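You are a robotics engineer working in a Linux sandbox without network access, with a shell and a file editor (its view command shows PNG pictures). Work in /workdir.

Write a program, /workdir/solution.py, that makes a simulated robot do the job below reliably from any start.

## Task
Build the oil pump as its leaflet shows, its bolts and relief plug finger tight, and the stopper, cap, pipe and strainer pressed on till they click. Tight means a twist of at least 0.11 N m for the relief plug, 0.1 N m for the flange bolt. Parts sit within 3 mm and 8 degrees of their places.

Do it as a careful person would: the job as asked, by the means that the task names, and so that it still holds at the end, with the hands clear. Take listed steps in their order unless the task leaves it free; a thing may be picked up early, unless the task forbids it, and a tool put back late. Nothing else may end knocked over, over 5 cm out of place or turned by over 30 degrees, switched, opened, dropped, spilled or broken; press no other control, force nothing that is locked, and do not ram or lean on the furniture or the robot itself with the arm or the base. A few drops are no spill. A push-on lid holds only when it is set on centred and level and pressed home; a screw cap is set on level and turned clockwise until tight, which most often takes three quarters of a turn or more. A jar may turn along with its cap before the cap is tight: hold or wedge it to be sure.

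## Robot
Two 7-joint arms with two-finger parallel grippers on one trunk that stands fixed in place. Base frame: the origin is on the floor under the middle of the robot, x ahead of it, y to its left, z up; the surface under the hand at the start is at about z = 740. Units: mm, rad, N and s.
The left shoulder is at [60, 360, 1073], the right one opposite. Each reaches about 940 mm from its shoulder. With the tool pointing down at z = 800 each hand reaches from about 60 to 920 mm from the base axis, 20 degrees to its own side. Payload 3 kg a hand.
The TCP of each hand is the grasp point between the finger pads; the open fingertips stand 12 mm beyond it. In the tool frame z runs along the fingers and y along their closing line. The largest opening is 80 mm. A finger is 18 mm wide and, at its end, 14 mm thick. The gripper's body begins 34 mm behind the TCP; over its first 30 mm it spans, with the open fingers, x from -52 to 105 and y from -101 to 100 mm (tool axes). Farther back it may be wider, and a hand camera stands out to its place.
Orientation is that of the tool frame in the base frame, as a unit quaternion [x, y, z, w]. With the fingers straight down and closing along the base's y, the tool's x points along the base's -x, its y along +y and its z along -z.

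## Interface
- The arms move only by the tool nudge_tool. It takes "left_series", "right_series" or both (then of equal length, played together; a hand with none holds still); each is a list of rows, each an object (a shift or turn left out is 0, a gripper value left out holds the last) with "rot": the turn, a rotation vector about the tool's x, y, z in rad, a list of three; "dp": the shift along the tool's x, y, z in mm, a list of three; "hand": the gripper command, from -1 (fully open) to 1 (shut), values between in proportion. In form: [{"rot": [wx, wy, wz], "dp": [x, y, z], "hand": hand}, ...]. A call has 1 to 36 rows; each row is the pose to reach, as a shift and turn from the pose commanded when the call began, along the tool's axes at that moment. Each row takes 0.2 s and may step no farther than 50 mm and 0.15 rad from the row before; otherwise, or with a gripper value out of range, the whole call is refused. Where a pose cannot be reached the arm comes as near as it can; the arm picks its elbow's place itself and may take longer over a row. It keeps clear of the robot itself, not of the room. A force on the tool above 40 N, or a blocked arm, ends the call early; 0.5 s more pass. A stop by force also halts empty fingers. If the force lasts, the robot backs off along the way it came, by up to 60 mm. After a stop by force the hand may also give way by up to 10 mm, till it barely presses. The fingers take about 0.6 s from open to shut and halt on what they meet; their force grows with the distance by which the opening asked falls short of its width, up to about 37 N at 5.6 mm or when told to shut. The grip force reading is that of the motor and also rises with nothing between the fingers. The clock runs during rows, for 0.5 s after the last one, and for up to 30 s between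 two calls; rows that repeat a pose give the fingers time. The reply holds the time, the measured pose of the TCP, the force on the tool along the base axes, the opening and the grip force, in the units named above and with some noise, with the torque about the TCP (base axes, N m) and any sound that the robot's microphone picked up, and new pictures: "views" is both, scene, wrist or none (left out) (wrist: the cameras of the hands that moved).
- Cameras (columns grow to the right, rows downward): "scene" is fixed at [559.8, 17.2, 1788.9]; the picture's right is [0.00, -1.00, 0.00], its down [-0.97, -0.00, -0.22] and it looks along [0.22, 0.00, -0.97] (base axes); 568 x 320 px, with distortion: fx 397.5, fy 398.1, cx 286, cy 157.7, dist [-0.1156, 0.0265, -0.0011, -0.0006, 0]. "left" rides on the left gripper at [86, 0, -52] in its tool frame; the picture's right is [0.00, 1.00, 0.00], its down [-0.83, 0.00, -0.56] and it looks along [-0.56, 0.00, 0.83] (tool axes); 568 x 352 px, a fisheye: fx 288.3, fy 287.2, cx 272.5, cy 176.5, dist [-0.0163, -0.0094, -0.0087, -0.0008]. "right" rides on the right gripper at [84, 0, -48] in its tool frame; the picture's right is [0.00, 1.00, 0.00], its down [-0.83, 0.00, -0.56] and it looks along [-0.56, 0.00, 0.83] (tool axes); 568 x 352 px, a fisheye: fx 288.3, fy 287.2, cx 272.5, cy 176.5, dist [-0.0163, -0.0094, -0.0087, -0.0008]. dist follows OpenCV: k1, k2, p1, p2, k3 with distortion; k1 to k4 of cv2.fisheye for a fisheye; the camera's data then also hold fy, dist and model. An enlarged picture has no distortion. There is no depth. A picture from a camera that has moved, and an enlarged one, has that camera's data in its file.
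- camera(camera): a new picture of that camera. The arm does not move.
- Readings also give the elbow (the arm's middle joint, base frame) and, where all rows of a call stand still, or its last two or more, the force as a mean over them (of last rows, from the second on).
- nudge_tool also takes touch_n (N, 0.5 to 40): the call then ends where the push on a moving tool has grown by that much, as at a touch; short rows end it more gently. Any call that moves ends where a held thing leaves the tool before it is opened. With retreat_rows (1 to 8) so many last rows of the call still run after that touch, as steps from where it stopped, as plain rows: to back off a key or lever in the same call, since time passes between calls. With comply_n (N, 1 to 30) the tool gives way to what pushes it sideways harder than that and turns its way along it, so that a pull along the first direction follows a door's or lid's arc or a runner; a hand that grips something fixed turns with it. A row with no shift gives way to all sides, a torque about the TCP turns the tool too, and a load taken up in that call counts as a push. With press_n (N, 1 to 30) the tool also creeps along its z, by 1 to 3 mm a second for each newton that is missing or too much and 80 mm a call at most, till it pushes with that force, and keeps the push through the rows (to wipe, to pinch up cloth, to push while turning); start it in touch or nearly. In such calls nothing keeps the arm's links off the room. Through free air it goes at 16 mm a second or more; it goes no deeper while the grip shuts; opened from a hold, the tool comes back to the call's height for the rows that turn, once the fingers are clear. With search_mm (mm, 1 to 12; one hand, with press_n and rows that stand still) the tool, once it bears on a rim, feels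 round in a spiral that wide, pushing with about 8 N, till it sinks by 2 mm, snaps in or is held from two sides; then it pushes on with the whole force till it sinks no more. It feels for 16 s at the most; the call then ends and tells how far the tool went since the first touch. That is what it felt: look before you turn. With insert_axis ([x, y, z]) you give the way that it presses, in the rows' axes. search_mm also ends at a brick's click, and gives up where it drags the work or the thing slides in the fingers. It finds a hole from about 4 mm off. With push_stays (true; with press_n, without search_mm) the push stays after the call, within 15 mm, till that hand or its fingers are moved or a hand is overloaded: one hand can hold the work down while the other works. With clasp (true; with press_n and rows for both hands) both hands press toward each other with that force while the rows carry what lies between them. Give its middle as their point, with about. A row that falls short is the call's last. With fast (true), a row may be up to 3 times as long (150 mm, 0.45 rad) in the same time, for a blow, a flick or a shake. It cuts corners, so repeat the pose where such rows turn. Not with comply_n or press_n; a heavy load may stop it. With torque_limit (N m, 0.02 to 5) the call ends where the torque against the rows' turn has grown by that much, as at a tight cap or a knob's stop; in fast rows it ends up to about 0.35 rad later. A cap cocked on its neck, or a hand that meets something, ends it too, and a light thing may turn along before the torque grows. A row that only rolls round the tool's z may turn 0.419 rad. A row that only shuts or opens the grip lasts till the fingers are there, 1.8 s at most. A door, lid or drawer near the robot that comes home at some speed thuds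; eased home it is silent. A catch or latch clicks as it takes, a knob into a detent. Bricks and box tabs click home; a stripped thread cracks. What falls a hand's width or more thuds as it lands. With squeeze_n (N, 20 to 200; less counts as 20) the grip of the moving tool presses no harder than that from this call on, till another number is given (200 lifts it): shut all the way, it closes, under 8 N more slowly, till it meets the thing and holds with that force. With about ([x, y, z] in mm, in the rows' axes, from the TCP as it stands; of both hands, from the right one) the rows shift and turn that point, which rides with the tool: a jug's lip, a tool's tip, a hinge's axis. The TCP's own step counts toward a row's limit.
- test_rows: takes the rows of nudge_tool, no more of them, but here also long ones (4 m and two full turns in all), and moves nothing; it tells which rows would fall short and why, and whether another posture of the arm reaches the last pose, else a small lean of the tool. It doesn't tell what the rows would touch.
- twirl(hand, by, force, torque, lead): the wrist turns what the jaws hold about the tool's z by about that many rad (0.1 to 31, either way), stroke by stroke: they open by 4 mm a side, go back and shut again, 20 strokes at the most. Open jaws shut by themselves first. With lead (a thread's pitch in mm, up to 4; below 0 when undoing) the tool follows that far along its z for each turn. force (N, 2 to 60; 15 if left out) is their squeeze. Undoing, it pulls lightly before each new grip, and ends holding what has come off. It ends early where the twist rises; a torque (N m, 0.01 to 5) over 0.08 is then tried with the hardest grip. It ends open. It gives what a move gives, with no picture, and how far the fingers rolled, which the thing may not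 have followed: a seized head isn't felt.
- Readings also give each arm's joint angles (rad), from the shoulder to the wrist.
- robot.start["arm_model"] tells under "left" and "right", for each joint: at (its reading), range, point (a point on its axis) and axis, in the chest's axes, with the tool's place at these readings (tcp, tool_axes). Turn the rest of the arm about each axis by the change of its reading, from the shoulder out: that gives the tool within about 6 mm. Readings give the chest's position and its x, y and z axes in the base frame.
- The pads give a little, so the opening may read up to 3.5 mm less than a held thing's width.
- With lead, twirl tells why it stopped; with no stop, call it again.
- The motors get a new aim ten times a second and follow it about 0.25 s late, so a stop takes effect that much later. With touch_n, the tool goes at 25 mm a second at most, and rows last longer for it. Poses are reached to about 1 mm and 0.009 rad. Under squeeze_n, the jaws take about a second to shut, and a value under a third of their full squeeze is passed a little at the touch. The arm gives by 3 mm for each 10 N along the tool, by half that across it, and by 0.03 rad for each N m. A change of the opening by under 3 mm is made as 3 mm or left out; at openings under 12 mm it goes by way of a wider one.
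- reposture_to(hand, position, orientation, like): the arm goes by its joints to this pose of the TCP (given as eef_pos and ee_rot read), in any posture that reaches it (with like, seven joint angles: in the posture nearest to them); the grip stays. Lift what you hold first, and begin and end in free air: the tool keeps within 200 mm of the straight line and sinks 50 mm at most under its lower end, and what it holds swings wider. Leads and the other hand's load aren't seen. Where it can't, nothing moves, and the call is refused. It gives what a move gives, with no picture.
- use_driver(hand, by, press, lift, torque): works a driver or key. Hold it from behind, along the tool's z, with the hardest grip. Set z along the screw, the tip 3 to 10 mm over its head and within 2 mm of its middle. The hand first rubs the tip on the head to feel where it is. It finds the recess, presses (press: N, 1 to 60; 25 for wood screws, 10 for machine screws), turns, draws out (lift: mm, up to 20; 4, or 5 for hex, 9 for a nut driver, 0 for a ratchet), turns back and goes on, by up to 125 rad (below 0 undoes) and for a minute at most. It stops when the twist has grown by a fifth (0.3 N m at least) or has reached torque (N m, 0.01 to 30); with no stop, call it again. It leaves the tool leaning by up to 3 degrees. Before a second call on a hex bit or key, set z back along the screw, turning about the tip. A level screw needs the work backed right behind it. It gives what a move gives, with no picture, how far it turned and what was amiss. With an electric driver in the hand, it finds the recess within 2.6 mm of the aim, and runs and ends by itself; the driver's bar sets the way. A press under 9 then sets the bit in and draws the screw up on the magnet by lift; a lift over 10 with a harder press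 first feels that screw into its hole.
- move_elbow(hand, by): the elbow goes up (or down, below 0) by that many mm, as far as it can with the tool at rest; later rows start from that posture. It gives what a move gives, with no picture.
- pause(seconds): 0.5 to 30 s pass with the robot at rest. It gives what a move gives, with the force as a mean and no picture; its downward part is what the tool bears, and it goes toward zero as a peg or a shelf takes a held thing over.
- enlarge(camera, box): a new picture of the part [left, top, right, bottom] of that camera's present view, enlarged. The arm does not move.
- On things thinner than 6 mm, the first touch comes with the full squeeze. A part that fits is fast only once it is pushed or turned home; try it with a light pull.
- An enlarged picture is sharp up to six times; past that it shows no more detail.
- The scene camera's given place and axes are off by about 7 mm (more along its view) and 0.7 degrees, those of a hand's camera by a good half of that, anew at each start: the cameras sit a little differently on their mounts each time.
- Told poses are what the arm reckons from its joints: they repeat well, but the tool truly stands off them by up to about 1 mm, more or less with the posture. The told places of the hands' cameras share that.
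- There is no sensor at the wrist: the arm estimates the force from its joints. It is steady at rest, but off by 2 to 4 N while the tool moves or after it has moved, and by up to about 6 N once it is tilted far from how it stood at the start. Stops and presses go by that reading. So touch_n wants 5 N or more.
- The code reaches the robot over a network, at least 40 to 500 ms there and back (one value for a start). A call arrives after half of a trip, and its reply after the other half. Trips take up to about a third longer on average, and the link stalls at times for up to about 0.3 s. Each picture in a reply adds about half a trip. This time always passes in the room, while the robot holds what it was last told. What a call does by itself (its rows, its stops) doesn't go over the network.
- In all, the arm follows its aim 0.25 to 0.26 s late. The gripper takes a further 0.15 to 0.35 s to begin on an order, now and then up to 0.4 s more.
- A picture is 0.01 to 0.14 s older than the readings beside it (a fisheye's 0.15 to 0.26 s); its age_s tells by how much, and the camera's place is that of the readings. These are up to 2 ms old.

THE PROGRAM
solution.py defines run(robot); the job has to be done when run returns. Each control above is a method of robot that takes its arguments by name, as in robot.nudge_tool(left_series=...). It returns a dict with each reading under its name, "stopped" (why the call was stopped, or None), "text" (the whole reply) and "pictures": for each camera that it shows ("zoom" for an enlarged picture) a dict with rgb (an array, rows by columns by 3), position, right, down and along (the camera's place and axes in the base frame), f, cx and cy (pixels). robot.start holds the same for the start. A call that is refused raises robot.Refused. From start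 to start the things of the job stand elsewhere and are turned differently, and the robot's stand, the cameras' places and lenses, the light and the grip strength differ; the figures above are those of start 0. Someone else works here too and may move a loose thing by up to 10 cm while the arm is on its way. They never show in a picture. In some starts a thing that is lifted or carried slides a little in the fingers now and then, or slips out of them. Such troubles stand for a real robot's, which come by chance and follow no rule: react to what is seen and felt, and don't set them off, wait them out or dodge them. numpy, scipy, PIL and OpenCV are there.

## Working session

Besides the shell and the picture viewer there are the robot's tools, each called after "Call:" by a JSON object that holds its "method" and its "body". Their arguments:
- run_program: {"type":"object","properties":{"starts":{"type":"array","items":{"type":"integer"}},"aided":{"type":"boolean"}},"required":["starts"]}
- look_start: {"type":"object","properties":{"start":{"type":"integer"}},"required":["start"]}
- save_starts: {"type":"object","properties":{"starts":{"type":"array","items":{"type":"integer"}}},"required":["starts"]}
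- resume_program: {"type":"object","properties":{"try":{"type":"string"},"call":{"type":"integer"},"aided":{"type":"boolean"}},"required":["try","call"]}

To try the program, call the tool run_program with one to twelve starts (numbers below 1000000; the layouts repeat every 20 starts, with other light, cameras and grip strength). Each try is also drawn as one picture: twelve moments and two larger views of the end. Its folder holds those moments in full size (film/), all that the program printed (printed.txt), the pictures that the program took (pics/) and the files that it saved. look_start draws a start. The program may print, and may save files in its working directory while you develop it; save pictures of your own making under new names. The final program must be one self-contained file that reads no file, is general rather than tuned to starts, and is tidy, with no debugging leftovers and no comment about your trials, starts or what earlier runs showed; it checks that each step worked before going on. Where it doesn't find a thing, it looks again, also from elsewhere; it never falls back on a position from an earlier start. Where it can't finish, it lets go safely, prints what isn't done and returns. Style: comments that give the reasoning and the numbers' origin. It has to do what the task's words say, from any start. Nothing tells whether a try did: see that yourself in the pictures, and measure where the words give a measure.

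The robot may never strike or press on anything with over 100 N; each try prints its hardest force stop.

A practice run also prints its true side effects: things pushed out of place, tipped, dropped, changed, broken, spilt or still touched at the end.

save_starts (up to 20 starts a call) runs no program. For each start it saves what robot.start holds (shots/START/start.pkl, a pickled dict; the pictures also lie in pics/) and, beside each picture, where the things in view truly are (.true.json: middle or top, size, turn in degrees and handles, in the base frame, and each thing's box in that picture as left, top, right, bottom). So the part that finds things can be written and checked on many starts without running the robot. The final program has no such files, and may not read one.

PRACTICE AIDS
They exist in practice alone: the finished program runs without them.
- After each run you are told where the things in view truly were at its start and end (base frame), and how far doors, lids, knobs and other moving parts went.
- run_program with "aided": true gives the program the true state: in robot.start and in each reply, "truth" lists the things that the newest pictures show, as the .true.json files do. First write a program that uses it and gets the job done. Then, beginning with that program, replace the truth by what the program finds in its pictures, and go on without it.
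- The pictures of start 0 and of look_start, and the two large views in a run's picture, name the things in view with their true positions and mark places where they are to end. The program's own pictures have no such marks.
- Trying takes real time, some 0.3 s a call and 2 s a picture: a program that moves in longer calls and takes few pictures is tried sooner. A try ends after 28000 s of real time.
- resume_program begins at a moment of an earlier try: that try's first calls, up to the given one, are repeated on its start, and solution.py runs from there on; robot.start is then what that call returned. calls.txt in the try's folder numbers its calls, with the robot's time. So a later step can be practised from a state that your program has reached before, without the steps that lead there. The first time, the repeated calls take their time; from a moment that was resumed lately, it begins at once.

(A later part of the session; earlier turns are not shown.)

Call:
{"method": "run_program", "body": {"starts": [94,95,96,97,98,99,3,4], "aided": true}}

```text
start 94: the program ran to its end; ended at 1064 s after 573 calls; force stops 1, the hardest at 42 N; side effects: none; picture: runs/030_start94/film.png
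truly, at the start (base frame, mm): long shafted gear middle [835.0, 239.0, 802.0], turned -90.0 degrees; short shafted gear middle [835.0, 317.0, 782.0], turned -90.0 degrees; dowel pin middle [775.0, 344.0, 770.0], turned -90.0 degrees; dowel pin middle [720.0, 344.0, 770.0], turned -90.0 degrees; relief plunger middle [775.0, 240.0, 771.0], turned -90.0 degrees; relief spring middle [775.0, 292.0, 771.0], turned -90.0 degrees; pump gasket middle [695.0, -168.0, 761.0], turned -90.0 degrees; pump cover middle [835.0, -168.0, 765.0], turned -90.0 degrees; shaft collar middle [850.0, -272.0, 757.0], turned -90.0 degrees; drive sprocket middle [780.0, -295.0, 757.0], turned -90.0 degrees; relief plug middle [775.0, 395.0, 770.0], turned -90.0 degrees; flange bolt middle [720.0, 240.0, 773.0], turned -90.0 degrees; flange bolt middle [720.0, 292.0, 773.0], turned -90.0 degrees; flange bolt middle [668.0, 240.0, 773.0], turned -90.0 degrees; flange bolt middle [668.0, 292.0, 773.0], turned -90.0 degrees; outlet stopper middle [720.0, 395.0, 768.0], turned -90.0 degrees
truly, at the end (base frame, mm): long shafted gear middle [780.0, 67.0, 816.0], turned -95.0 degrees; short shafted gear middle [780.0, 31.0, 796.0], turned -90.0 degrees; dowel pin middle [780.0, -1.0, 803.0], turned -150.0 degrees; dowel pin middle [780.0, 100.0, 803.0], turned 179.0 degrees; relief plunger middle [775.0, 240.0, 771.0], turned -90.0 degrees; relief spring middle [775.0, 292.0, 771.0], turned -90.0 degrees; pump gasket middle [781.0, 50.0, 803.0], turned -90.0 degrees; pump cover middle [648.0, 51.0, 765.0], turned -91.0 degrees; shaft collar middle [850.0, -272.0, 757.0], turned -90.0 degrees; drive sprocket middle [780.0, -295.0, 757.0], turned -90.0 degrees; relief plug middle [780.0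, -46.0, 832.0], turned -138.0 degrees; flange bolt middle [720.0, 240.0, 773.0], turned -90.0 degrees; flange bolt middle [720.0, 292.0, 773.0], turned -90.0 degrees; flange bolt middle [668.0, 240.0, 773.0], turned -90.0 degrees; flange bolt middle [668.0, 292.0, 773.0], turned -90.0 degrees; outlet stopper middle [720.0, 395.0, 768.0], turned -90.0 degrees
Trying again: the gasket slipped out of the fingers.
Trying again: the gasket had to be laid down for a better grip.
Trying again: the cover slipped out of the fingers.
Trying again: the cover had to be laid down for a better grip.
FAILED cover dev limit

start 95: the program ran to its end; ended at 550 s after 405 calls; force stops 0; side effects: none; picture: runs/030_start95/film.png
truly, at the start (base frame, mm): long shafted gear middle [835.0, 239.0, 802.0], turned -90.0 degrees; short shafted gear middle [835.0, 317.0, 782.0], turned -90.0 degrees; dowel pin middle [775.0, 344.0, 770.0], turned -90.0 degrees; dowel pin middle [720.0, 344.0, 770.0], turned -90.0 degrees; relief plunger middle [775.0, 240.0, 771.0], turned -90.0 degrees; relief spring middle [775.0, 292.0, 771.0], turned -90.0 degrees; pump gasket middle [695.0, -168.0, 761.0], turned -90.0 degrees; pump cover middle [835.0, -168.0, 765.0], turned -90.0 degrees; shaft collar middle [850.0, -272.0, 757.0], turned -90.0 degrees; drive sprocket middle [780.0, -295.0, 757.0], turned -90.0 degrees; relief plug middle [775.0, 395.0, 770.0], turned -90.0 degrees; flange bolt middle [720.0, 240.0, 773.0], turned -90.0 degrees; flange bolt middle [720.0, 292.0, 773.0], turned -90.0 degrees; flange bolt middle [668.0, 240.0, 773.0], turned -90.0 degrees; flange bolt middle [668.0, 292.0, 773.0], turned -90.0 degrees; outlet stopper middle [720.0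, 395.0, 768.0], turned -90.0 degrees
truly, at the end (base frame, mm): long shafted gear middle [780.0, 67.0, 816.0], turned -95.0 degrees; short shafted gear middle [780.0, 31.0, 796.0], turned -90.0 degrees; dowel pin middle [780.0, -1.0, 803.0], turned -135.0 degrees; dowel pin middle [780.0, 101.0, 803.0], turned -176.0 degrees; relief plunger middle [775.0, 240.0, 771.0], turned -90.0 degrees; relief spring middle [775.0, 292.0, 771.0], turned -90.0 degrees; pump gasket middle [780.0, 50.0, 803.0], turned -90.0 degrees; pump cover middle [780.0, 50.0, 817.0], turned -90.0 degrees; shaft collar middle [850.0, -272.0, 757.0], turned -90.0 degrees; drive sprocket middle [780.0, -295.0, 757.0], turned -90.0 degrees; relief plug middle [780.0, -46.0, 832.0], turned -138.0 degrees; flange bolt middle [720.0, 240.0, 773.0], turned -90.0 degrees; flange bolt middle [720.0, 292.0, 773.0], turned -90.0 degrees; flange bolt middle [668.0, 240.0, 773.0], turned -90.0 degrees; flange bolt middle [668.0, 292.0, 773.0], turned -90.0 degrees; outlet stopper middle [720.0, 395.0, 768.0], turned -90.0 degrees
Trying again: the gasket slipped out of the fingers.
Trying again: the gasket had to be laid down for a better grip.
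Trying again: the cover slipped out of the fingers.

start 96: the program ran to its end; ended at 890 s after 577 calls; force stops 0; side effects: none; picture: runs/030_start96/film.png
truly, at the start (base frame, mm): long shafted gear middle [835.0, 239.0, 802.0], turned -90.0 degrees; short shafted gear middle [835.0, 317.0, 782.0], turned -90.0 degrees; dowel pin middle [775.0, 344.0, 770.0], turned -90.0 degrees; dowel pin middle [720.0, 344.0, 770.0], turned -90.0 degrees; relief plunger middle [775.0, 240.0, 771.0], turned -90.0 degrees; relief spring middle [775.0, 292.0, 771.0], turned -90.0 degrees; pump gasket middle [695.0, -168.0, 761.0], turned -90.0 degrees; pump cover middle [835.0, -168.0, 765.0], turned -90.0 degrees; shaft collar middle [850.0, -272.0, 757.0], turned -90.0 degrees; drive sprocket middle [780.0, -295.0, 757.0], turned -90.0 degrees; relief plug middle [775.0, 395.0, 770.0], turned -90.0 degrees; flange bolt middle [720.0, 240.0, 773.0], turned -90.0 degrees; flange bolt middle [720.0, 292.0, 773.0], turned -90.0 degrees; flange bolt middle [668.0, 240.0, 773.0], turned -90.0 degrees; flange bolt middle [668.0, 292.0, 773.0], turned -90.0 degrees; outlet stopper middle [720.0, 395.0, 768.0], turned -90.0 degrees
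truly, at the end (base frame, mm): long shafted gear middle [780.0, 67.0, 816.0], turned -90.0 degrees; short shafted gear middle [780.0, 31.0, 796.0], turned -90.0 degrees; dowel pin middle [780.0, -1.0, 802.0], turned -141.0 degrees; dowel pin middle [780.0, 101.0, 803.0], turned -175.0 degrees; relief plunger middle [775.0, 240.0, 771.0], turned -90.0 degrees; relief spring middle [775.0, 292.0, 771.0], turned -90.0 degrees; pump gasket middle [771.0, 43.0, 812.0], turned -90.0 degrees; pump cover middle [835.0, -168.0, 765.0], turned -90.0 degrees; shaft collar middle [850.0, -272.0, 757.0], turned -90.0 degrees; drive sprocket middle [780.0, -295.0, 757.0], turned -90.0 degrees; relief plug middle [780.0, -46.0, 832.0], turned -138.0 degrees; flange bolt middle [720.0, 240.0, 773.0], turned -90.0 degrees; flange bolt middle [720.0, 292.0, 773.0], turned -90.0 degrees; flange bolt middle [668.0, 240.0, 773.0], turned -90.0 degrees; flange bolt middle [668.0, 292.0, 773.0], turned -90.0 degrees; outlet stopper middle [720.0, 395.0, 768.0], turned -90.0 degrees
Trying again: the gasket slipped out of the fingers.
Trying again: the gasket lies where no hand can take it.
Trying again: the gasket lies where no hand can take it.
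Trying again: the gasket lies where no hand can take it.
Trying again: the gasket lies where no hand can take it.
Trying again: the gasket lies where no hand can take it.
Trying again: the gasket lies where no hand can take it.
Trying again: the gasket lies where no hand can take it.
Trying again: the gasket lies where no hand can take it.
Trying again: the gasket lies where no hand can take it.
Trying again: the gasket lies where no hand can take it.
Trying again: the gasket lies where no hand can take it.
Trying again: the gasket lies where no hand can take it.
Trying again: the gasket lies where no hand can take it.
FAILED gasket the gasket lies where no hand can take it

start 97: the program ran to its end; ended at 852 s after 554 calls; force stops 0; side effects: none; picture: runs/030_start97/film.png
truly, at the start (base frame, mm): long shafted gear middle [835.0, 239.0, 802.0], turned -90.0 degrees; short shafted gear middle [835.0, 317.0, 782.0], turned -90.0 degrees; dowel pin middle [775.0, 344.0, 770.0], turned -90.0 degrees; dowel pin middle [720.0, 344.0, 770.0], turned -90.0 degrees; relief plunger middle [775.0, 240.0, 771.0], turned -90.0 degrees; relief spring middle [775.0, 292.0, 771.0], turned -90.0 degrees; pump gasket middle [695.0, -168.0, 761.0], turned -90.0 degrees; pump cover middle [835.0, -168.0, 765.0], turned -90.0 degrees; shaft collar middle [850.0, -272.0, 757.0], turned -90.0 degrees; drive sprocket middle [780.0, -295.0, 757.0], turned -90.0 degrees; relief plug middle [775.0, 395.0, 770.0], turned -90.0 degrees; flange bolt middle [720.0, 240.0, 773.0], turned -90.0 degrees; flange bolt middle [720.0, 292.0, 773.0], turned -90.0 degrees; flange bolt middle [668.0, 240.0, 773.0], turned -90.0 degrees; flange bolt middle [668.0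, 292.0, 773.0], turned -90.0 degrees; outlet stopper middle [720.0, 395.0, 768.0], turned -90.0 degrees
truly, at the end (base frame, mm): long shafted gear middle [780.0, 67.0, 816.0], turned -114.0 degrees; short shafted gear middle [780.0, 31.0, 796.0], turned -105.0 degrees; dowel pin middle [781.0, -1.0, 803.0], turned -150.0 degrees; dowel pin middle [781.0, 101.0, 803.0], turned -174.0 degrees; relief plunger middle [775.0, 240.0, 771.0], turned -90.0 degrees; relief spring middle [775.0, 292.0, 771.0], turned -90.0 degrees; pump gasket middle [781.0, 50.0, 803.0], turned -90.0 degrees; pump cover middle [781.0, 50.0, 817.0], turned -90.0 degrees; shaft collar middle [850.0, -272.0, 757.0], turned -90.0 degrees; drive sprocket middle [780.0, -295.0, 757.0], turned -90.0 degrees; relief plug middle [780.0, -46.0, 832.0], turned -138.0 degrees; flange bolt middle [720.0, 240.0, 773.0], turned -90.0 degrees; flange bolt middle [720.0, 292.0, 773.0], turned -90.0 degrees; flange bolt middle [668.0, 240.0, 773.0], turned -90.0 degrees; flange bolt middle [668.0, 292.0, 773.0], turned -90.0 degrees; outlet stopper middle [720.0, 395.0, 768.0], turned -90.0 degrees
Trying again: the gasket slipped out of the fingers.
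Trying again: the gasket had to be laid down for a better grip.
Trying again: the cover slipped out of the fingers.
Trying again: the cover had to be laid down for a better grip.

start 98: the program ran to its end; ended at 913 s after 570 calls; force stops 0; side effects: none; picture: runs/030_start98/film.png
truly, at the start (base frame, mm): long shafted gear middle [835.0, 239.0, 802.0], turned -90.0 degrees; short shafted gear middle [835.0, 317.0, 782.0], turned -90.0 degrees; dowel pin middle [775.0, 344.0, 770.0], turned -90.0 degrees; dowel pin middle [720.0, 344.0, 770.0], turned -90.0 degrees; relief plunger middle [775.0, 240.0, 771.0], turned -90.0 degrees; relief spring middle [775.0, 292.0, 771.0], turned -90.0 degrees; pump gasket middle [695.0, -168.0, 761.0], turned -90.0 degrees; pump cover middle [835.0, -168.0, 765.0], turned -90.0 degrees; shaft collar middle [850.0, -272.0, 757.0], turned -90.0 degrees; drive sprocket middle [780.0, -295.0, 757.0], turned -90.0 degrees; relief plug middle [775.0, 395.0, 770.0], turned -90.0 degrees; flange bolt middle [720.0, 240.0, 773.0], turned -90.0 degrees; flange bolt middle [720.0, 292.0, 773.0], turned -90.0 degrees; flange bolt middle [668.0, 240.0, 773.0], turned -90.0 degrees; flange bolt middle [668.0, 292.0, 773.0], turned -90.0 degrees; outlet stopper middle [720.0, 395.0, 768.0], turned -90.0 degrees
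truly, at the end (base frame, mm): long shafted gear middle [780.0, 67.0, 816.0], turned -97.0 degrees; short shafted gear middle [780.0, 31.0, 796.0], turned -88.0 degrees; dowel pin middle [780.0, -1.0, 802.0], turned -145.0 degrees; dowel pin middle [780.0, 101.0, 802.0], turned -176.0 degrees; relief plunger middle [775.0, 240.0, 771.0], turned -90.0 degrees; relief spring middle [775.0, 292.0, 771.0], turned -90.0 degrees; pump gasket middle [695.0, -168.0, 761.0], turned -90.0 degrees; pump cover middle [835.0, -168.0, 765.0], turned -90.0 degrees; shaft collar middle [850.0, -272.0, 757.0], turned -90.0 degrees; drive sprocket middle [780.0, -295.0, 757.0], turned -90.0 degrees; relief plug middle [684.0, 160.0, 763.0], turned 89.0 degrees; flange bolt middle [720.0, 240.0, 773.0], turned -90.0 degrees; flange bolt middle [720.0, 292.0, 773.0], turned -90.0 degrees; flange bolt middle [668.0, 240.0, 773.0], turned -90.0 degrees; flange bolt middle [668.0, 292.0, 773.0], turned -90.0 degrees; outlet stopper middle [720.0, 395.0, 768.0], turned -90.0 degrees
Trying again: the relief plug slipped out of the fingers.
Trying again: the relief plug slipped out of the fingers.
Trying again: the relief plug slipped out of the fingers.
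Trying again: the relief plug had to be laid down for a better grip.
FAILED relief plug dev limit

start 99: the program ran to its end; ended at 865 s after 539 calls; force stops 0; side effects: none; picture: runs/030_start99/film.png
truly, at the start (base frame, mm): long shafted gear middle [835.0, 240.0, 802.0], turned -90.0 degrees; short shafted gear middle [835.0, 318.0, 782.0], turned -90.0 degrees; dowel pin middle [775.0, 344.0, 770.0], turned -90.0 degrees; dowel pin middle [720.0, 344.0, 770.0], turned -90.0 degrees; relief plunger middle [775.0, 240.0, 771.0], turned -90.0 degrees; relief spring middle [775.0, 292.0, 771.0], turned -90.0 degrees; pump gasket middle [695.0, -168.0, 761.0], turned -90.0 degrees; pump cover middle [835.0, -168.0, 765.0], turned -90.0 degrees; shaft collar middle [850.0, -272.0, 757.0], turned -90.0 degrees; drive sprocket middle [780.0, -295.0, 757.0], turned -90.0 degrees; relief plug middle [775.0, 395.0, 770.0], turned -90.0 degrees; flange bolt middle [720.0, 240.0, 773.0], turned -90.0 degrees; flange bolt middle [720.0, 292.0, 773.0], turned -90.0 degrees; flange bolt middle [668.0, 240.0, 773.0], turned -90.0 degrees; flange bolt middle [668.0, 292.0, 773.0], turned -90.0 degrees; outlet stopper middle [720.0, 395.0, 768.0], turned -90.0 degrees
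truly, at the end (base frame, mm): long shafted gear middle [780.0, 68.0, 816.0], turned -96.0 degrees; short shafted gear middle [780.0, 32.0, 796.0], turned -88.0 degrees; dowel pin middle [780.0, -1.0, 802.0], turned -149.0 degrees; relief plunger middle [775.0, 240.0, 771.0], turned -90.0 degrees; relief spring middle [775.0, 292.0, 771.0], turned -90.0 degrees; pump gasket middle [780.0, 50.0, 803.0], turned -90.0 degrees; pump cover middle [785.0, 46.0, 855.0], turned -79.0 degrees; shaft collar middle [850.0, -272.0, 757.0], turned -90.0 degrees; drive sprocket middle [780.0, -295.0, 757.0], turned -90.0 degrees; relief plug middle [780.0, -46.0, 832.0], turned -138.0 degrees; flange bolt middle [720.0, 240.0, 773.0], turned -90.0 degrees; flange bolt middle [720.0, 292.0, 773.0], turned -90.0 degrees; flange bolt middle [668.0, 240.0, 773.0], turned -90.0 degrees; flange bolt middle [668.0, 292.0, 773.0], turned -90.0 degrees; outlet stopper middle [720.0, 395.0, 768.0], turned -90.0 degrees; retaining cap middle [850.0, -326.0, 759.0], turned -90.0 degrees
Trying again: the gasket slipped out of the fingers.
Trying again: the gasket had to be laid down for a better grip.
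Trying again: the cover slipped out of the fingers.
FAILED cover the cover is nowhere to be seen

start 3: the program ran to its end; ended at 864 s after 567 calls; force stops 0; side effects: none; picture: runs/030_start3/film.png
truly, at the start (base frame, mm): long shafted gear middle [835.0, 239.0, 802.0], turned -90.0 degrees; short shafted gear middle [835.0, 317.0, 782.0], turned -90.0 degrees; dowel pin middle [775.0, 344.0, 770.0], turned -90.0 degrees; dowel pin middle [720.0, 344.0, 770.0], turned -90.0 degrees; relief plunger middle [775.0, 240.0, 771.0], turned -90.0 degrees; relief spring middle [775.0, 292.0, 771.0], turned -90.0 degrees; pump gasket middle [695.0, -168.0, 761.0], turned -90.0 degrees; pump cover middle [835.0, -168.0, 765.0], turned -90.0 degrees; shaft collar middle [850.0, -272.0, 757.0], turned -90.0 degrees; drive sprocket middle [780.0, -295.0, 757.0], turned -90.0 degrees; relief plug middle [775.0, 395.0, 770.0], turned -90.0 degrees; flange bolt middle [720.0, 240.0, 773.0], turned -90.0 degrees; flange bolt middle [720.0, 292.0, 773.0], turned -90.0 degrees; flange bolt middle [668.0, 240.0, 773.0], turned -90.0 degrees; flange bolt middle [668.0, 292.0, 773.0], turned -90.0 degrees; outlet stopper middle [720.0, 395.0, 768.0], turned -90.0 degrees
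truly, at the end (base frame, mm): long shafted gear middle [780.0, 67.0, 816.0], turned -87.0 degrees; short shafted gear middle [780.0, 31.0, 796.0], turned -90.0 degrees; dowel pin middle [780.0, -1.0, 803.0], turned -150.0 degrees; dowel pin middle [780.0, 101.0, 803.0], turned -177.0 degrees; relief plunger middle [775.0, 240.0, 771.0], turned -90.0 degrees; relief spring middle [775.0, 292.0, 771.0], turned -90.0 degrees; pump gasket middle [781.0, 50.0, 803.0], turned -90.0 degrees; pump cover middle [645.0, 51.0, 765.0], turned -88.0 degrees; shaft collar middle [850.0, -272.0, 757.0], turned -90.0 degrees; drive sprocket middle [780.0, -295.0, 757.0], turned -90.0 degrees; relief plug middle [780.0, -46.0, 832.0], turned -138.0 degrees; flange bolt middle [720.0, 240.0, 773.0], turned -90.0 degrees; flange bolt middle [720.0, 292.0, 773.0], turned -90.0 degrees; flange bolt middle [668.0, 240.0, 773.0], turned -90.0 degrees; flange bolt middle [668.0, 292.0, 773.0], turned -90.0 degrees; outlet stopper middle [720.0, 395.0, 768.0], turned -90.0 degrees
Trying again: the long gear slipped out of the fingers.
Trying again: the relief plug slipped out of the fingers.
Trying again: the gasket slipped out of the fingers.
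Trying again: the gasket had to be laid down for a better grip.
Trying again: the cover slipped out of the fingers.
Trying again: the cover had to be laid down for a better grip.
FAILED cover dev limit

start 4: the program ran to its end; ended at 861 s after 548 calls; force stops 0; side effects: none; picture: runs/030_start4/film.png
truly, at the start (base frame, mm): long shafted gear middle [835.0, 239.0, 802.0], turned -90.0 degrees; short shafted gear middle [835.0, 317.0, 782.0], turned -90.0 degrees; dowel pin middle [775.0, 344.0, 770.0], turned -90.0 degrees; dowel pin middle [720.0, 344.0, 770.0], turned -90.0 degrees; relief plunger middle [775.0, 240.0, 771.0], turned -90.0 degrees; relief spring middle [775.0, 292.0, 771.0], turned -90.0 degrees; pump gasket middle [695.0, -168.0, 761.0], turned -90.0 degrees; pump cover middle [835.0, -168.0, 765.0], turned -90.0 degrees; shaft collar middle [850.0, -272.0, 757.0], turned -90.0 degrees; drive sprocket middle [780.0, -295.0, 757.0], turned -90.0 degrees; relief plug middle [775.0, 395.0, 770.0], turned -90.0 degrees; flange bolt middle [720.0, 240.0, 773.0], turned -90.0 degrees; flange bolt middle [720.0, 292.0, 773.0], turned -90.0 degrees; flange bolt middle [668.0, 240.0, 773.0], turned -90.0 degrees; flange bolt middle [668.0, 292.0, 773.0], turned -90.0 degrees; outlet stopper middle [720.0, 395.0, 768.0], turned -90.0 degrees
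truly, at the end (base frame, mm): long shafted gear middle [780.0, 67.0, 816.0], turned -118.0 degrees; short shafted gear middle [780.0, 31.0, 796.0], turned -100.0 degrees; dowel pin middle [780.0, -1.0, 803.0], turned -136.0 degrees; dowel pin middle [780.0, 101.0, 803.0], turned -175.0 degrees; relief plunger middle [775.0, 240.0, 771.0], turned -90.0 degrees; relief spring middle [775.0, 292.0, 771.0], turned -90.0 degrees; pump gasket middle [780.0, 50.0, 803.0], turned -90.0 degrees; pump cover middle [780.0, 50.0, 817.0], turned -90.0 degrees; shaft collar middle [850.0, -272.0, 757.0], turned -90.0 degrees; drive sprocket middle [780.0, -295.0, 757.0], turned -90.0 degrees; relief plug middle [780.0, -46.0, 832.0], turned -138.0 degrees; flange bolt middle [720.0, 240.0, 773.0], turned -90.0 degrees; flange bolt middle [720.0, 292.0, 773.0], turned -90.0 degrees; flange bolt middle [668.0, 240.0, 773.0], turned -90.0 degrees; flange bolt middle [668.0, 292.0, 773.0], turned -90.0 degrees; outlet stopper middle [720.0, 395.0, 768.0], turned -90.0 degrees
Trying again: the gasket slipped out of the fingers.
Trying again: the gasket had to be laid down for a better grip.
Trying again: the cover slipped out of the fingers.
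Trying again: the cover had to be laid down for a better grip.
```

```bash
cd /workdir && ls runs | tail -20 && wc -l dev/src/*
```

```text
029_start82
029_start83
029_start84
029_start85
029_start86
029_start87
029_start88
029_start89
029_start90
029_start91
029_start92
029_start93
030_start3
030_start4
030_start94
030_start95
030_start96
030_start97
030_start98
030_start99
  100 dev/src/a_head.py
  174 dev/src/b_shapes.py
  193 dev/src/c_vision.py
  189 dev/src/d_arm.py
   61 dev/src/e_calib.py
  137 dev/src/f_kit.py
  304 dev/src/g_bench.py
  572 dev/src/h_job.py
 1730 total
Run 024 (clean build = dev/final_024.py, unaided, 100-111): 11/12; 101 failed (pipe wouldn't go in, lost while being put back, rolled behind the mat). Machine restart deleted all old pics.
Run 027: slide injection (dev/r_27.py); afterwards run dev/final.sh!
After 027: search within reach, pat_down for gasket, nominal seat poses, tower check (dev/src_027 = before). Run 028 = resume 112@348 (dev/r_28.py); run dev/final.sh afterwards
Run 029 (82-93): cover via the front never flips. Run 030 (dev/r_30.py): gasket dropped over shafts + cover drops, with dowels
```

```bash
cd /workdir && for s in 94 98 99; do echo "=== $s"; ls runs/030_start$s | head; tail -n 45 runs/030_start$s/out.txt | cut -c1-200; done
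```

```text
=== 94
calls.txt
film
film.png
out.txt
pics
printed.txt
solution.py
state_0.pkl
state_1.pkl
state_2.pkl
[368 697s]   lower 8 False [ 0.  -0.1  0.6] [-1.3 -2.2 -1.2] 37.1
[368 697s]   set in 8.54 [ 0.  -0.1] [-1.3 -2.2 -1.2] 37.1
[372 704s]   gauge gasket 0.76 0.8 2.25 -0.11 0.32 T[0.5 0.5 1.5] 0 -90.0
[373 705s] state 8
[373 705s] cover plan 0 right -0.73 15 [0.  0.  1.9] 12.0 60 True [ 0.  0. 28.] -0.0 15.0
[377 709s]   glance 0.72 [1.3 0.4 0. ]
[380 712s]   glance 0.62 [1.6 0.4 0. ]
[380 712s]   both 0.76 [1.  0.4 0.3] 0.75 T[-0.   0.2  0.2] 0 -90.0
[381 713s]   lower 8 False [0.3 0.6 0.3] [-0.4 -0.2 -0.4] 69.0
[382 723s]   grip [0.2 0.6 0.4] 59.3 [ 0.9  0.4 -0.9]
[387 744s] INJECT cover [ 0.2 -0.  98.1] [ 0.5 -0.8 98.5]
[389 753s] LOST the cover slipped out of the fingers [  0.9  -0.6 120.6]
[392 757s]   pump 0.78 [ 0.8 -0.4  2.2] 0.01
[395 759s]   gauge cover 0.1 0.14 25.31 0.14 0.0 T[-103.5   -1.5  -41.6] 6 -101.0
[415 831s]   examined 0.55 [-105.    -1.9  -17.5] 6.37 0.67 [-105.2   -2.2  -17.9] 6.17 -179.81 True T[0.3 0.1 1.5] 6 -101.0
[415 832s] cover plan 0 left -10.9 4 [0.  0.  0.6] 12.0 60 False [-132.    -0.3  -22.3] -0.73 -2.05
[418 836s]   glance 0.7 [-0.2 -0.1  0. ]
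[421 839s]   glance 0.65 [-0.5 -0.3  0. ]
[421 839s]   both 0.67 [-0.2 -0.2 -0.1] 0.02 T[0.6 0.3 1.7] 6 -101.0
[422 840s]   lower 8 False [-0.2 -0.4  0.1] [ 1.4 -1.6  0.8] 68.6
[423 848s]   grip [-0.2 -0.2  0.4] 59.3 [ 2.  -2.2  0.7]
[426 858s]   lower 8 False [ 0.3 -0.   0.2] [ 1.3  0.3 -0.2] 59.3
[428 864s] LOST the cover had to be laid down for a better grip [-131.7   -0.3  -22. ]
[431 867s]   pump 0.68 [ 1.  -0.3  2.2] -0.08
[449 935s]   examined 0.58 [-132.7    0.4  -22.9] 0.53 0.53 [-131.9    0.5  -23.5] 0.0 91.59 True T[0.4 0.2 1.2] 0 -91.0
[455 951s]   examined 0.2 [-38.1  -0.6  19.6] 5.29 0.16 [-29.7 -17.   62.5] 45.49 -4.64 True T[-92.4  17.5 -88.7] 0 -91.0
[491 1081s]   examined 0.24 [ -4.   18.1 -28.5] 7.18 0.2 [-45.9  -6.8  -5.2] 49.35 14.74 True T[-76.   10.5 -21.6] 0 -91.0
[509 1139s]   examined 0.24 [-119.2  -92.3   17.9] 3.0 0.15 [-131.2  -74.2  -21.8] 26.01 92.24 True T[-0.  80.6 -1.7] 0 -91.0
[567 1308s]   examined 0.2 [  59.6 -207.2   90.6] 7.1 0.34 [ 124.1 -128.2   64.1] 42.79 3.35 True T[-245.9  130.9  -89.8] 0 -91.0
[571 1314s] FAILED cover  near):
                    ~~~~~~~~~~~^^^^^^^^^^^^
  File "solution.py", line 1107, in search
    tiles = self.overlook(arm, spot, yaw, max(78, 55 + part.shape.length / 2))
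  File "solution.py", line 998, in overlook
    return [(arm.look(), middles[4])] + [(arm.zoom(middle, half), middle) for middle in middles]
             ~~~~~~~~^^
  File "solution.py", line 644, in look
    return View(self.robot.camera(camera=self.side)["pictures"][self.side], self.fix, self.frame)
                ~~~~~~~~~~~~~~~~~^^^^^^^^^^^^^^^^^^
  File "solution.py", line 1760, in call
    _limit[0] = 1e9; raise RuntimeError("dev limit")
                     ^^^^^^^^^^^^^^^^^^^^^^^^^^^^^^^
RuntimeError: dev limit

[571 1314s] END
=== 98
calls.txt
film
film.png
out.txt
pics
printed.txt
solution.py
state_0.pkl
state_1.pkl
state_2.pkl
[284 467s]   both 0.88 [-0.1  0.1  0.4] 0.07 T[0.2 0.1 0.2] 0 -91.0
[285 467s]   lower 8 False [-0.5 -0.1  0.4] [-1.5 -0.4  1.8] 27.9
[286 470s]   grip [-0.6  0.   0.3] 18.1 [-1.5 -0.4  1.7]
[291 477s] LOST the relief plug slipped out of the fingers [-93.9  72.9  17.7]
[294 480s]   pump 0.76 [-0.   0.3  0. ] 0.05
[312 518s]   examined 0.45 [-93.9  72.9 -30. ] 0.0 0.0 [-95.7  77.3 -49.7] 22.57 -139.96 False T[-1.9 46.1 21. ] 92 60.0
[318 532s]   examined 0.29 [-100.7  128.8  -34. ] 40.18 0.44 [-102.7  132.6  -40.9] 99.95 143.94 True T[ 0.1 -1.   1.3] 92 60.0
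[336 568s]   examined 0.28 [-70.2 181.8 -20. ] 175.35 0.3 [-59.7 189.5 -29.1] 180.0 30.6 True T[-35.  -63.7 -18.8] 92 60.0
[342 589s]   examined 0.27 [-14.8 184.6 -32. ] 179.58 0.43 [ -5.1 189.7 -40.1] 180.0 54.73 True T[-89.5 -63.8  -7.9] 92 60.0
[360 628s]   examined 0.21 [-66.6 231.8   0. ] 0.0 0.31 [-59.  240.8 -17.9] 18.6 164.7 True T[ -38.7 -114.1  -10.5] 92 60.0
[404 730s]   examined 0.25 [  -1.  -110.3   36.7] 49.28 0.11 [  6.7 -93.5   6.4] 154.48 16.62 False T[-97.2 220.7 -53.4] 92 60.0
[436 816s]   examined 0.28 [-108.7  205.6  -20. ] 173.3 0.25 [-111.7  189.9  -31.1] 180.0 149.52 True T[ 17.  -64.1 -16.9] 92 60.0
[442 840s]   examined 0.26 [-59.1 202.8 -22. ] 174.87 0.28 [-56.9 196.1 -27.8] 162.33 61.04 True T[-36.3 -67.6 -19.7] 92 60.0
[448 862s]   examined 0.26 [-58.4 255.4 -20. ] 173.28 0.29 [-59.6 241.2 -30. ] 180.0 114.87 True T[ -35.1 -115.4  -17.9] 92 60.0
[454 885s]   examined 0.24 [-106.8  254.8  -20. ] 173.53 0.29 [-111.8  241.4  -29.9] 180.0 -63.21 True T[  17.2 -115.6  -18. ] 92 60.0
[480 950s] relief plug plan 0 left -36.06 0 [0. 0. 5.] 7.0 14.0 False [-104.8  111.   -39.2] -6.06 0
[485 957s]   glance 0.52 [-0.1 -0.2  0. ]
[488 960s]   glance 0.6 [-0.1 -0.2  0. ]
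[488 960s]   both 0.55 [-0.1 -0.2  0.1] -0.07 T[ 0.2 -0.7  1.2] 92 60.0
[489 962s]   lower 8 False [ 0.3 -0.   0.1] [-0.6  0.1  1.4] 22.9
[490 964s]   grip [ 0.1  0.1 -0.7] 21.6 [-0.5  0.3  1.5]
[495 971s]   lower 8 False [-0.4  0.4  0.4] [ 0.  -0.5  1.7] 21.6
[497 973s] LOST the relief plug had to be laid down for a better grip [-105.1  111.5  -38.8]
[500 977s]   pump 0.75 [-0.1  0.2  0. ] 0.02
[518 1034s]   examined 0.45 [-105.1  111.5  -30. ] 0.0 0.47 [-105.1  110.7  -39.6] 99.95 175.19 True T[-0.4 -0.  -0.1] 92 89.0
[524 1056s]   examined 0.34 [-101.9  114.9  -35. ] 56.97 0.43 [-105.3  110.6  -39.5] 99.95 174.78 True T[-0.2  0.1 -0.2] 92 89.0
[530 1077s]   examined 0.24 [-14.2 192.1 -30. ] 173.81 0.44 [ -5.  189.8 -40.3] 180.0 -104.25 True T[-90.7 -79.9  -7.6] 92 89.0
[548 1118s]   examined 0.3 [-70.8 233.  -20. ] 173.82 0.31 [-59.4 240.8 -17.5] 19.15 143.43 True T[ -38.9 -129.   -11. ] 92 89.0
[554 1137s]   examined 0.27 [-72.  184.5 -20. ] 171.39 0.29 [-59.8 189.8 -31. ] 180.0 140.12 True T[-35.9 -79.9 -16.9] 92 89.0
[568 1165s] FAILED relief plug  near):
                    ~~~~~~~~~~~^^^^^^^^^^^^
  File "solution.py", line 1107, in search
    tiles = self.overlook(arm, spot, yaw, max(78, 55 + part.shape.length / 2))
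  File "solution.py", line 998, in overlook
    return [(arm.look(), middles[4])] + [(arm.zoom(middle, half), middle) for middle in middles]
             ~~~~~~~~^^
  File "solution.py", line 644, in look
    return View(self.robot.camera(camera=self.side)["pictures"][self.side], self.fix, self.frame)
                ~~~~~~~~~~~~~~~~~^^^^^^^^^^^^^^^^^^
  File "solution.py", line 1760, in call
    _limit[0] = 1e9; raise RuntimeError("dev limit")
                     ^^^^^^^^^^^^^^^^^^^^^^^^^^^^^^^
RuntimeError: dev limit

[568 1165s] END
=== 99
calls.txt
film
film.png
out.txt
pics
printed.txt
solution.py
state_0.pkl
state_1.pkl
state_2.pkl
[276 463s]   gauge gasket 0.28 0.3 0.36 0.24 1.45 T[ 5.9 -5.7 12. ] 13 -89.0
[296 497s]   examined 0.71 [ 6.5 -6.2 12.4] 12.61 0.78 [ 6.2 -5.5 12.6] 12.79 0.03 True T[ 0.  -0.2 -0.2] 13 -89.0
[296 497s] gasket plan 0 right 90.0 12 [0.  0.  2.6] 11.02 38 False [ -86.  -218.6  -28.2] 89.14 12
[301 504s]   glance 0.78 [ 0.  -0.4  0. ]
[304 506s]   glance 0.76 [ 0.4 -0.7  0. ]
[304 506s]   both 0.69 [ 0.  -0.6  0.2] -0.02 T[-0.3 -0.4 -0.5] 13 -89.0
[306 508s]   lower 8 False [0.2 0.1 0.4] [-0.1 -0.7  0.6] 46.8
[307 512s]   grip [0.3 0.3 0.5] 36.1 [-0.3 -0.4  0.4]
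[311 520s]   lower 8 False [-0.3  0.6 -0.4] [-0.2 -0.2  0.5] 36.1
[313 522s] LOST the gasket had to be laid down for a better grip [ -86.4 -218.   -28.6]
[318 528s]   pump 0.8 [0.2 0.5 0. ] -0.03
[338 560s]   examined 0.89 [ -86.7 -218.5  -39.6] 0.16 0.89 [ -86.7 -217.5  -39.8] 0.0 11.51 True T[1.3 0.5 0.2] 0 -89.0
[338 561s] gasket plan 0 right 90.5 12 [0.  0.  6.6] 7.0 38 True [0. 0. 9.] 90.0 12.0
[341 564s]   glance 0.95 [-0.1  0.   0. ]
[344 566s]   glance 0.83 [-0.2  0.3  0. ]
[344 566s]   both 0.89 [-0.2 -0.1  0.2] -0.0 T[ 0.1  0.2 -0.2] 0 -89.0
[345 567s]   lower 8 False [-0.1 -0.2  0.5] [ 0.7 -0.3  0.7] 47.1
[346 571s]   grip [-0.2 -0.1  0.5] 37.2 [ 0.6 -0.4  0.8]
[353 582s]   in hand 0.58 0.49 37.2 T[ 0.4  0.1 -0.6] 0 -90.0
[354 589s]   lower 8 True [0.2 0.  3.2] [ 0.1 -1.1  0.5] 37.2
[355 592s]   lower 14 False [0.2 0.2 0.2] [-0.5  0.4  0.9] 37.2
[355 592s]   set in 8.21 [0.2 0.2] [-0.5  0.4  0.9] 37.2
[359 597s]   gauge gasket 0.8 0.81 2.5 0.08 0.19 T[-0.   0.3 -0.1] 0 -90.0
[360 597s] state 8
[360 598s] cover plan 0 right -0.43 15 [0.  0.  1.9] 12.0 60 True [ 0.  0. 28.] 0.0 15.0
[364 601s]   glance 0.73 [ 1.5 -0.1  0. ]
[367 603s]   glance 0.6 [1.8 0.1 0. ]
[367 603s]   both 0.8 [ 1.1 -0.1  0.4] 0.43 T[-0.2 -0.1 -0.1] 0 -90.0
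[368 604s]   lower 8 False [0.4 0.7 0.5] [-0.1 -0.7  1. ] 68.5
[369 618s]   grip [ 0.5  0.3 -0.4] 59.4 [-1.1 -0.5  1.5]
[374 638s] INJECT cover [ 0.5 -0.  97.2] [ 2.6 -1.3 99.7]
[376 646s] LOST the cover slipped out of the fingers [ -0.6   0.9 121.7]
[379 649s]   pump 0.09 [-20.7 -47.3   2.2] 27.34
[382 652s]   gauge cover 0.06 0.07 32.17 0.17 0.0 T[-0.  -5.7 34.2] 44 -88.0
[402 706s]   examined 0.45 [-0.6  0.9 25. ] 0.0 0.28 [-0.1  0.  15.6] 1.04 -178.66 False T[-0.1 -5.7 50.8] 44 -88.0
[537 1212s]   examined 0.22 [  33.9 -231.4   81.8] 2.12 0.08 [  59.6 -131.9   64. ] 9.73 75.27 True T[-53.7 130.4   2.2] 43 -79.0
[537 1212s] FAILED cover Traceback (most recent call last):
  File "solution.py", line 1810, in dev_run
    job.mount(part)
    ~~~~~~~~~^^^^^^
  File "solution.py", line 1702, in mount
    raise trouble if part.pose else Trouble(f"the {part.name} is nowhere to be seen")
<run_path>.Trouble: the cover is nowhere to be seen

[537 1212s] END
```

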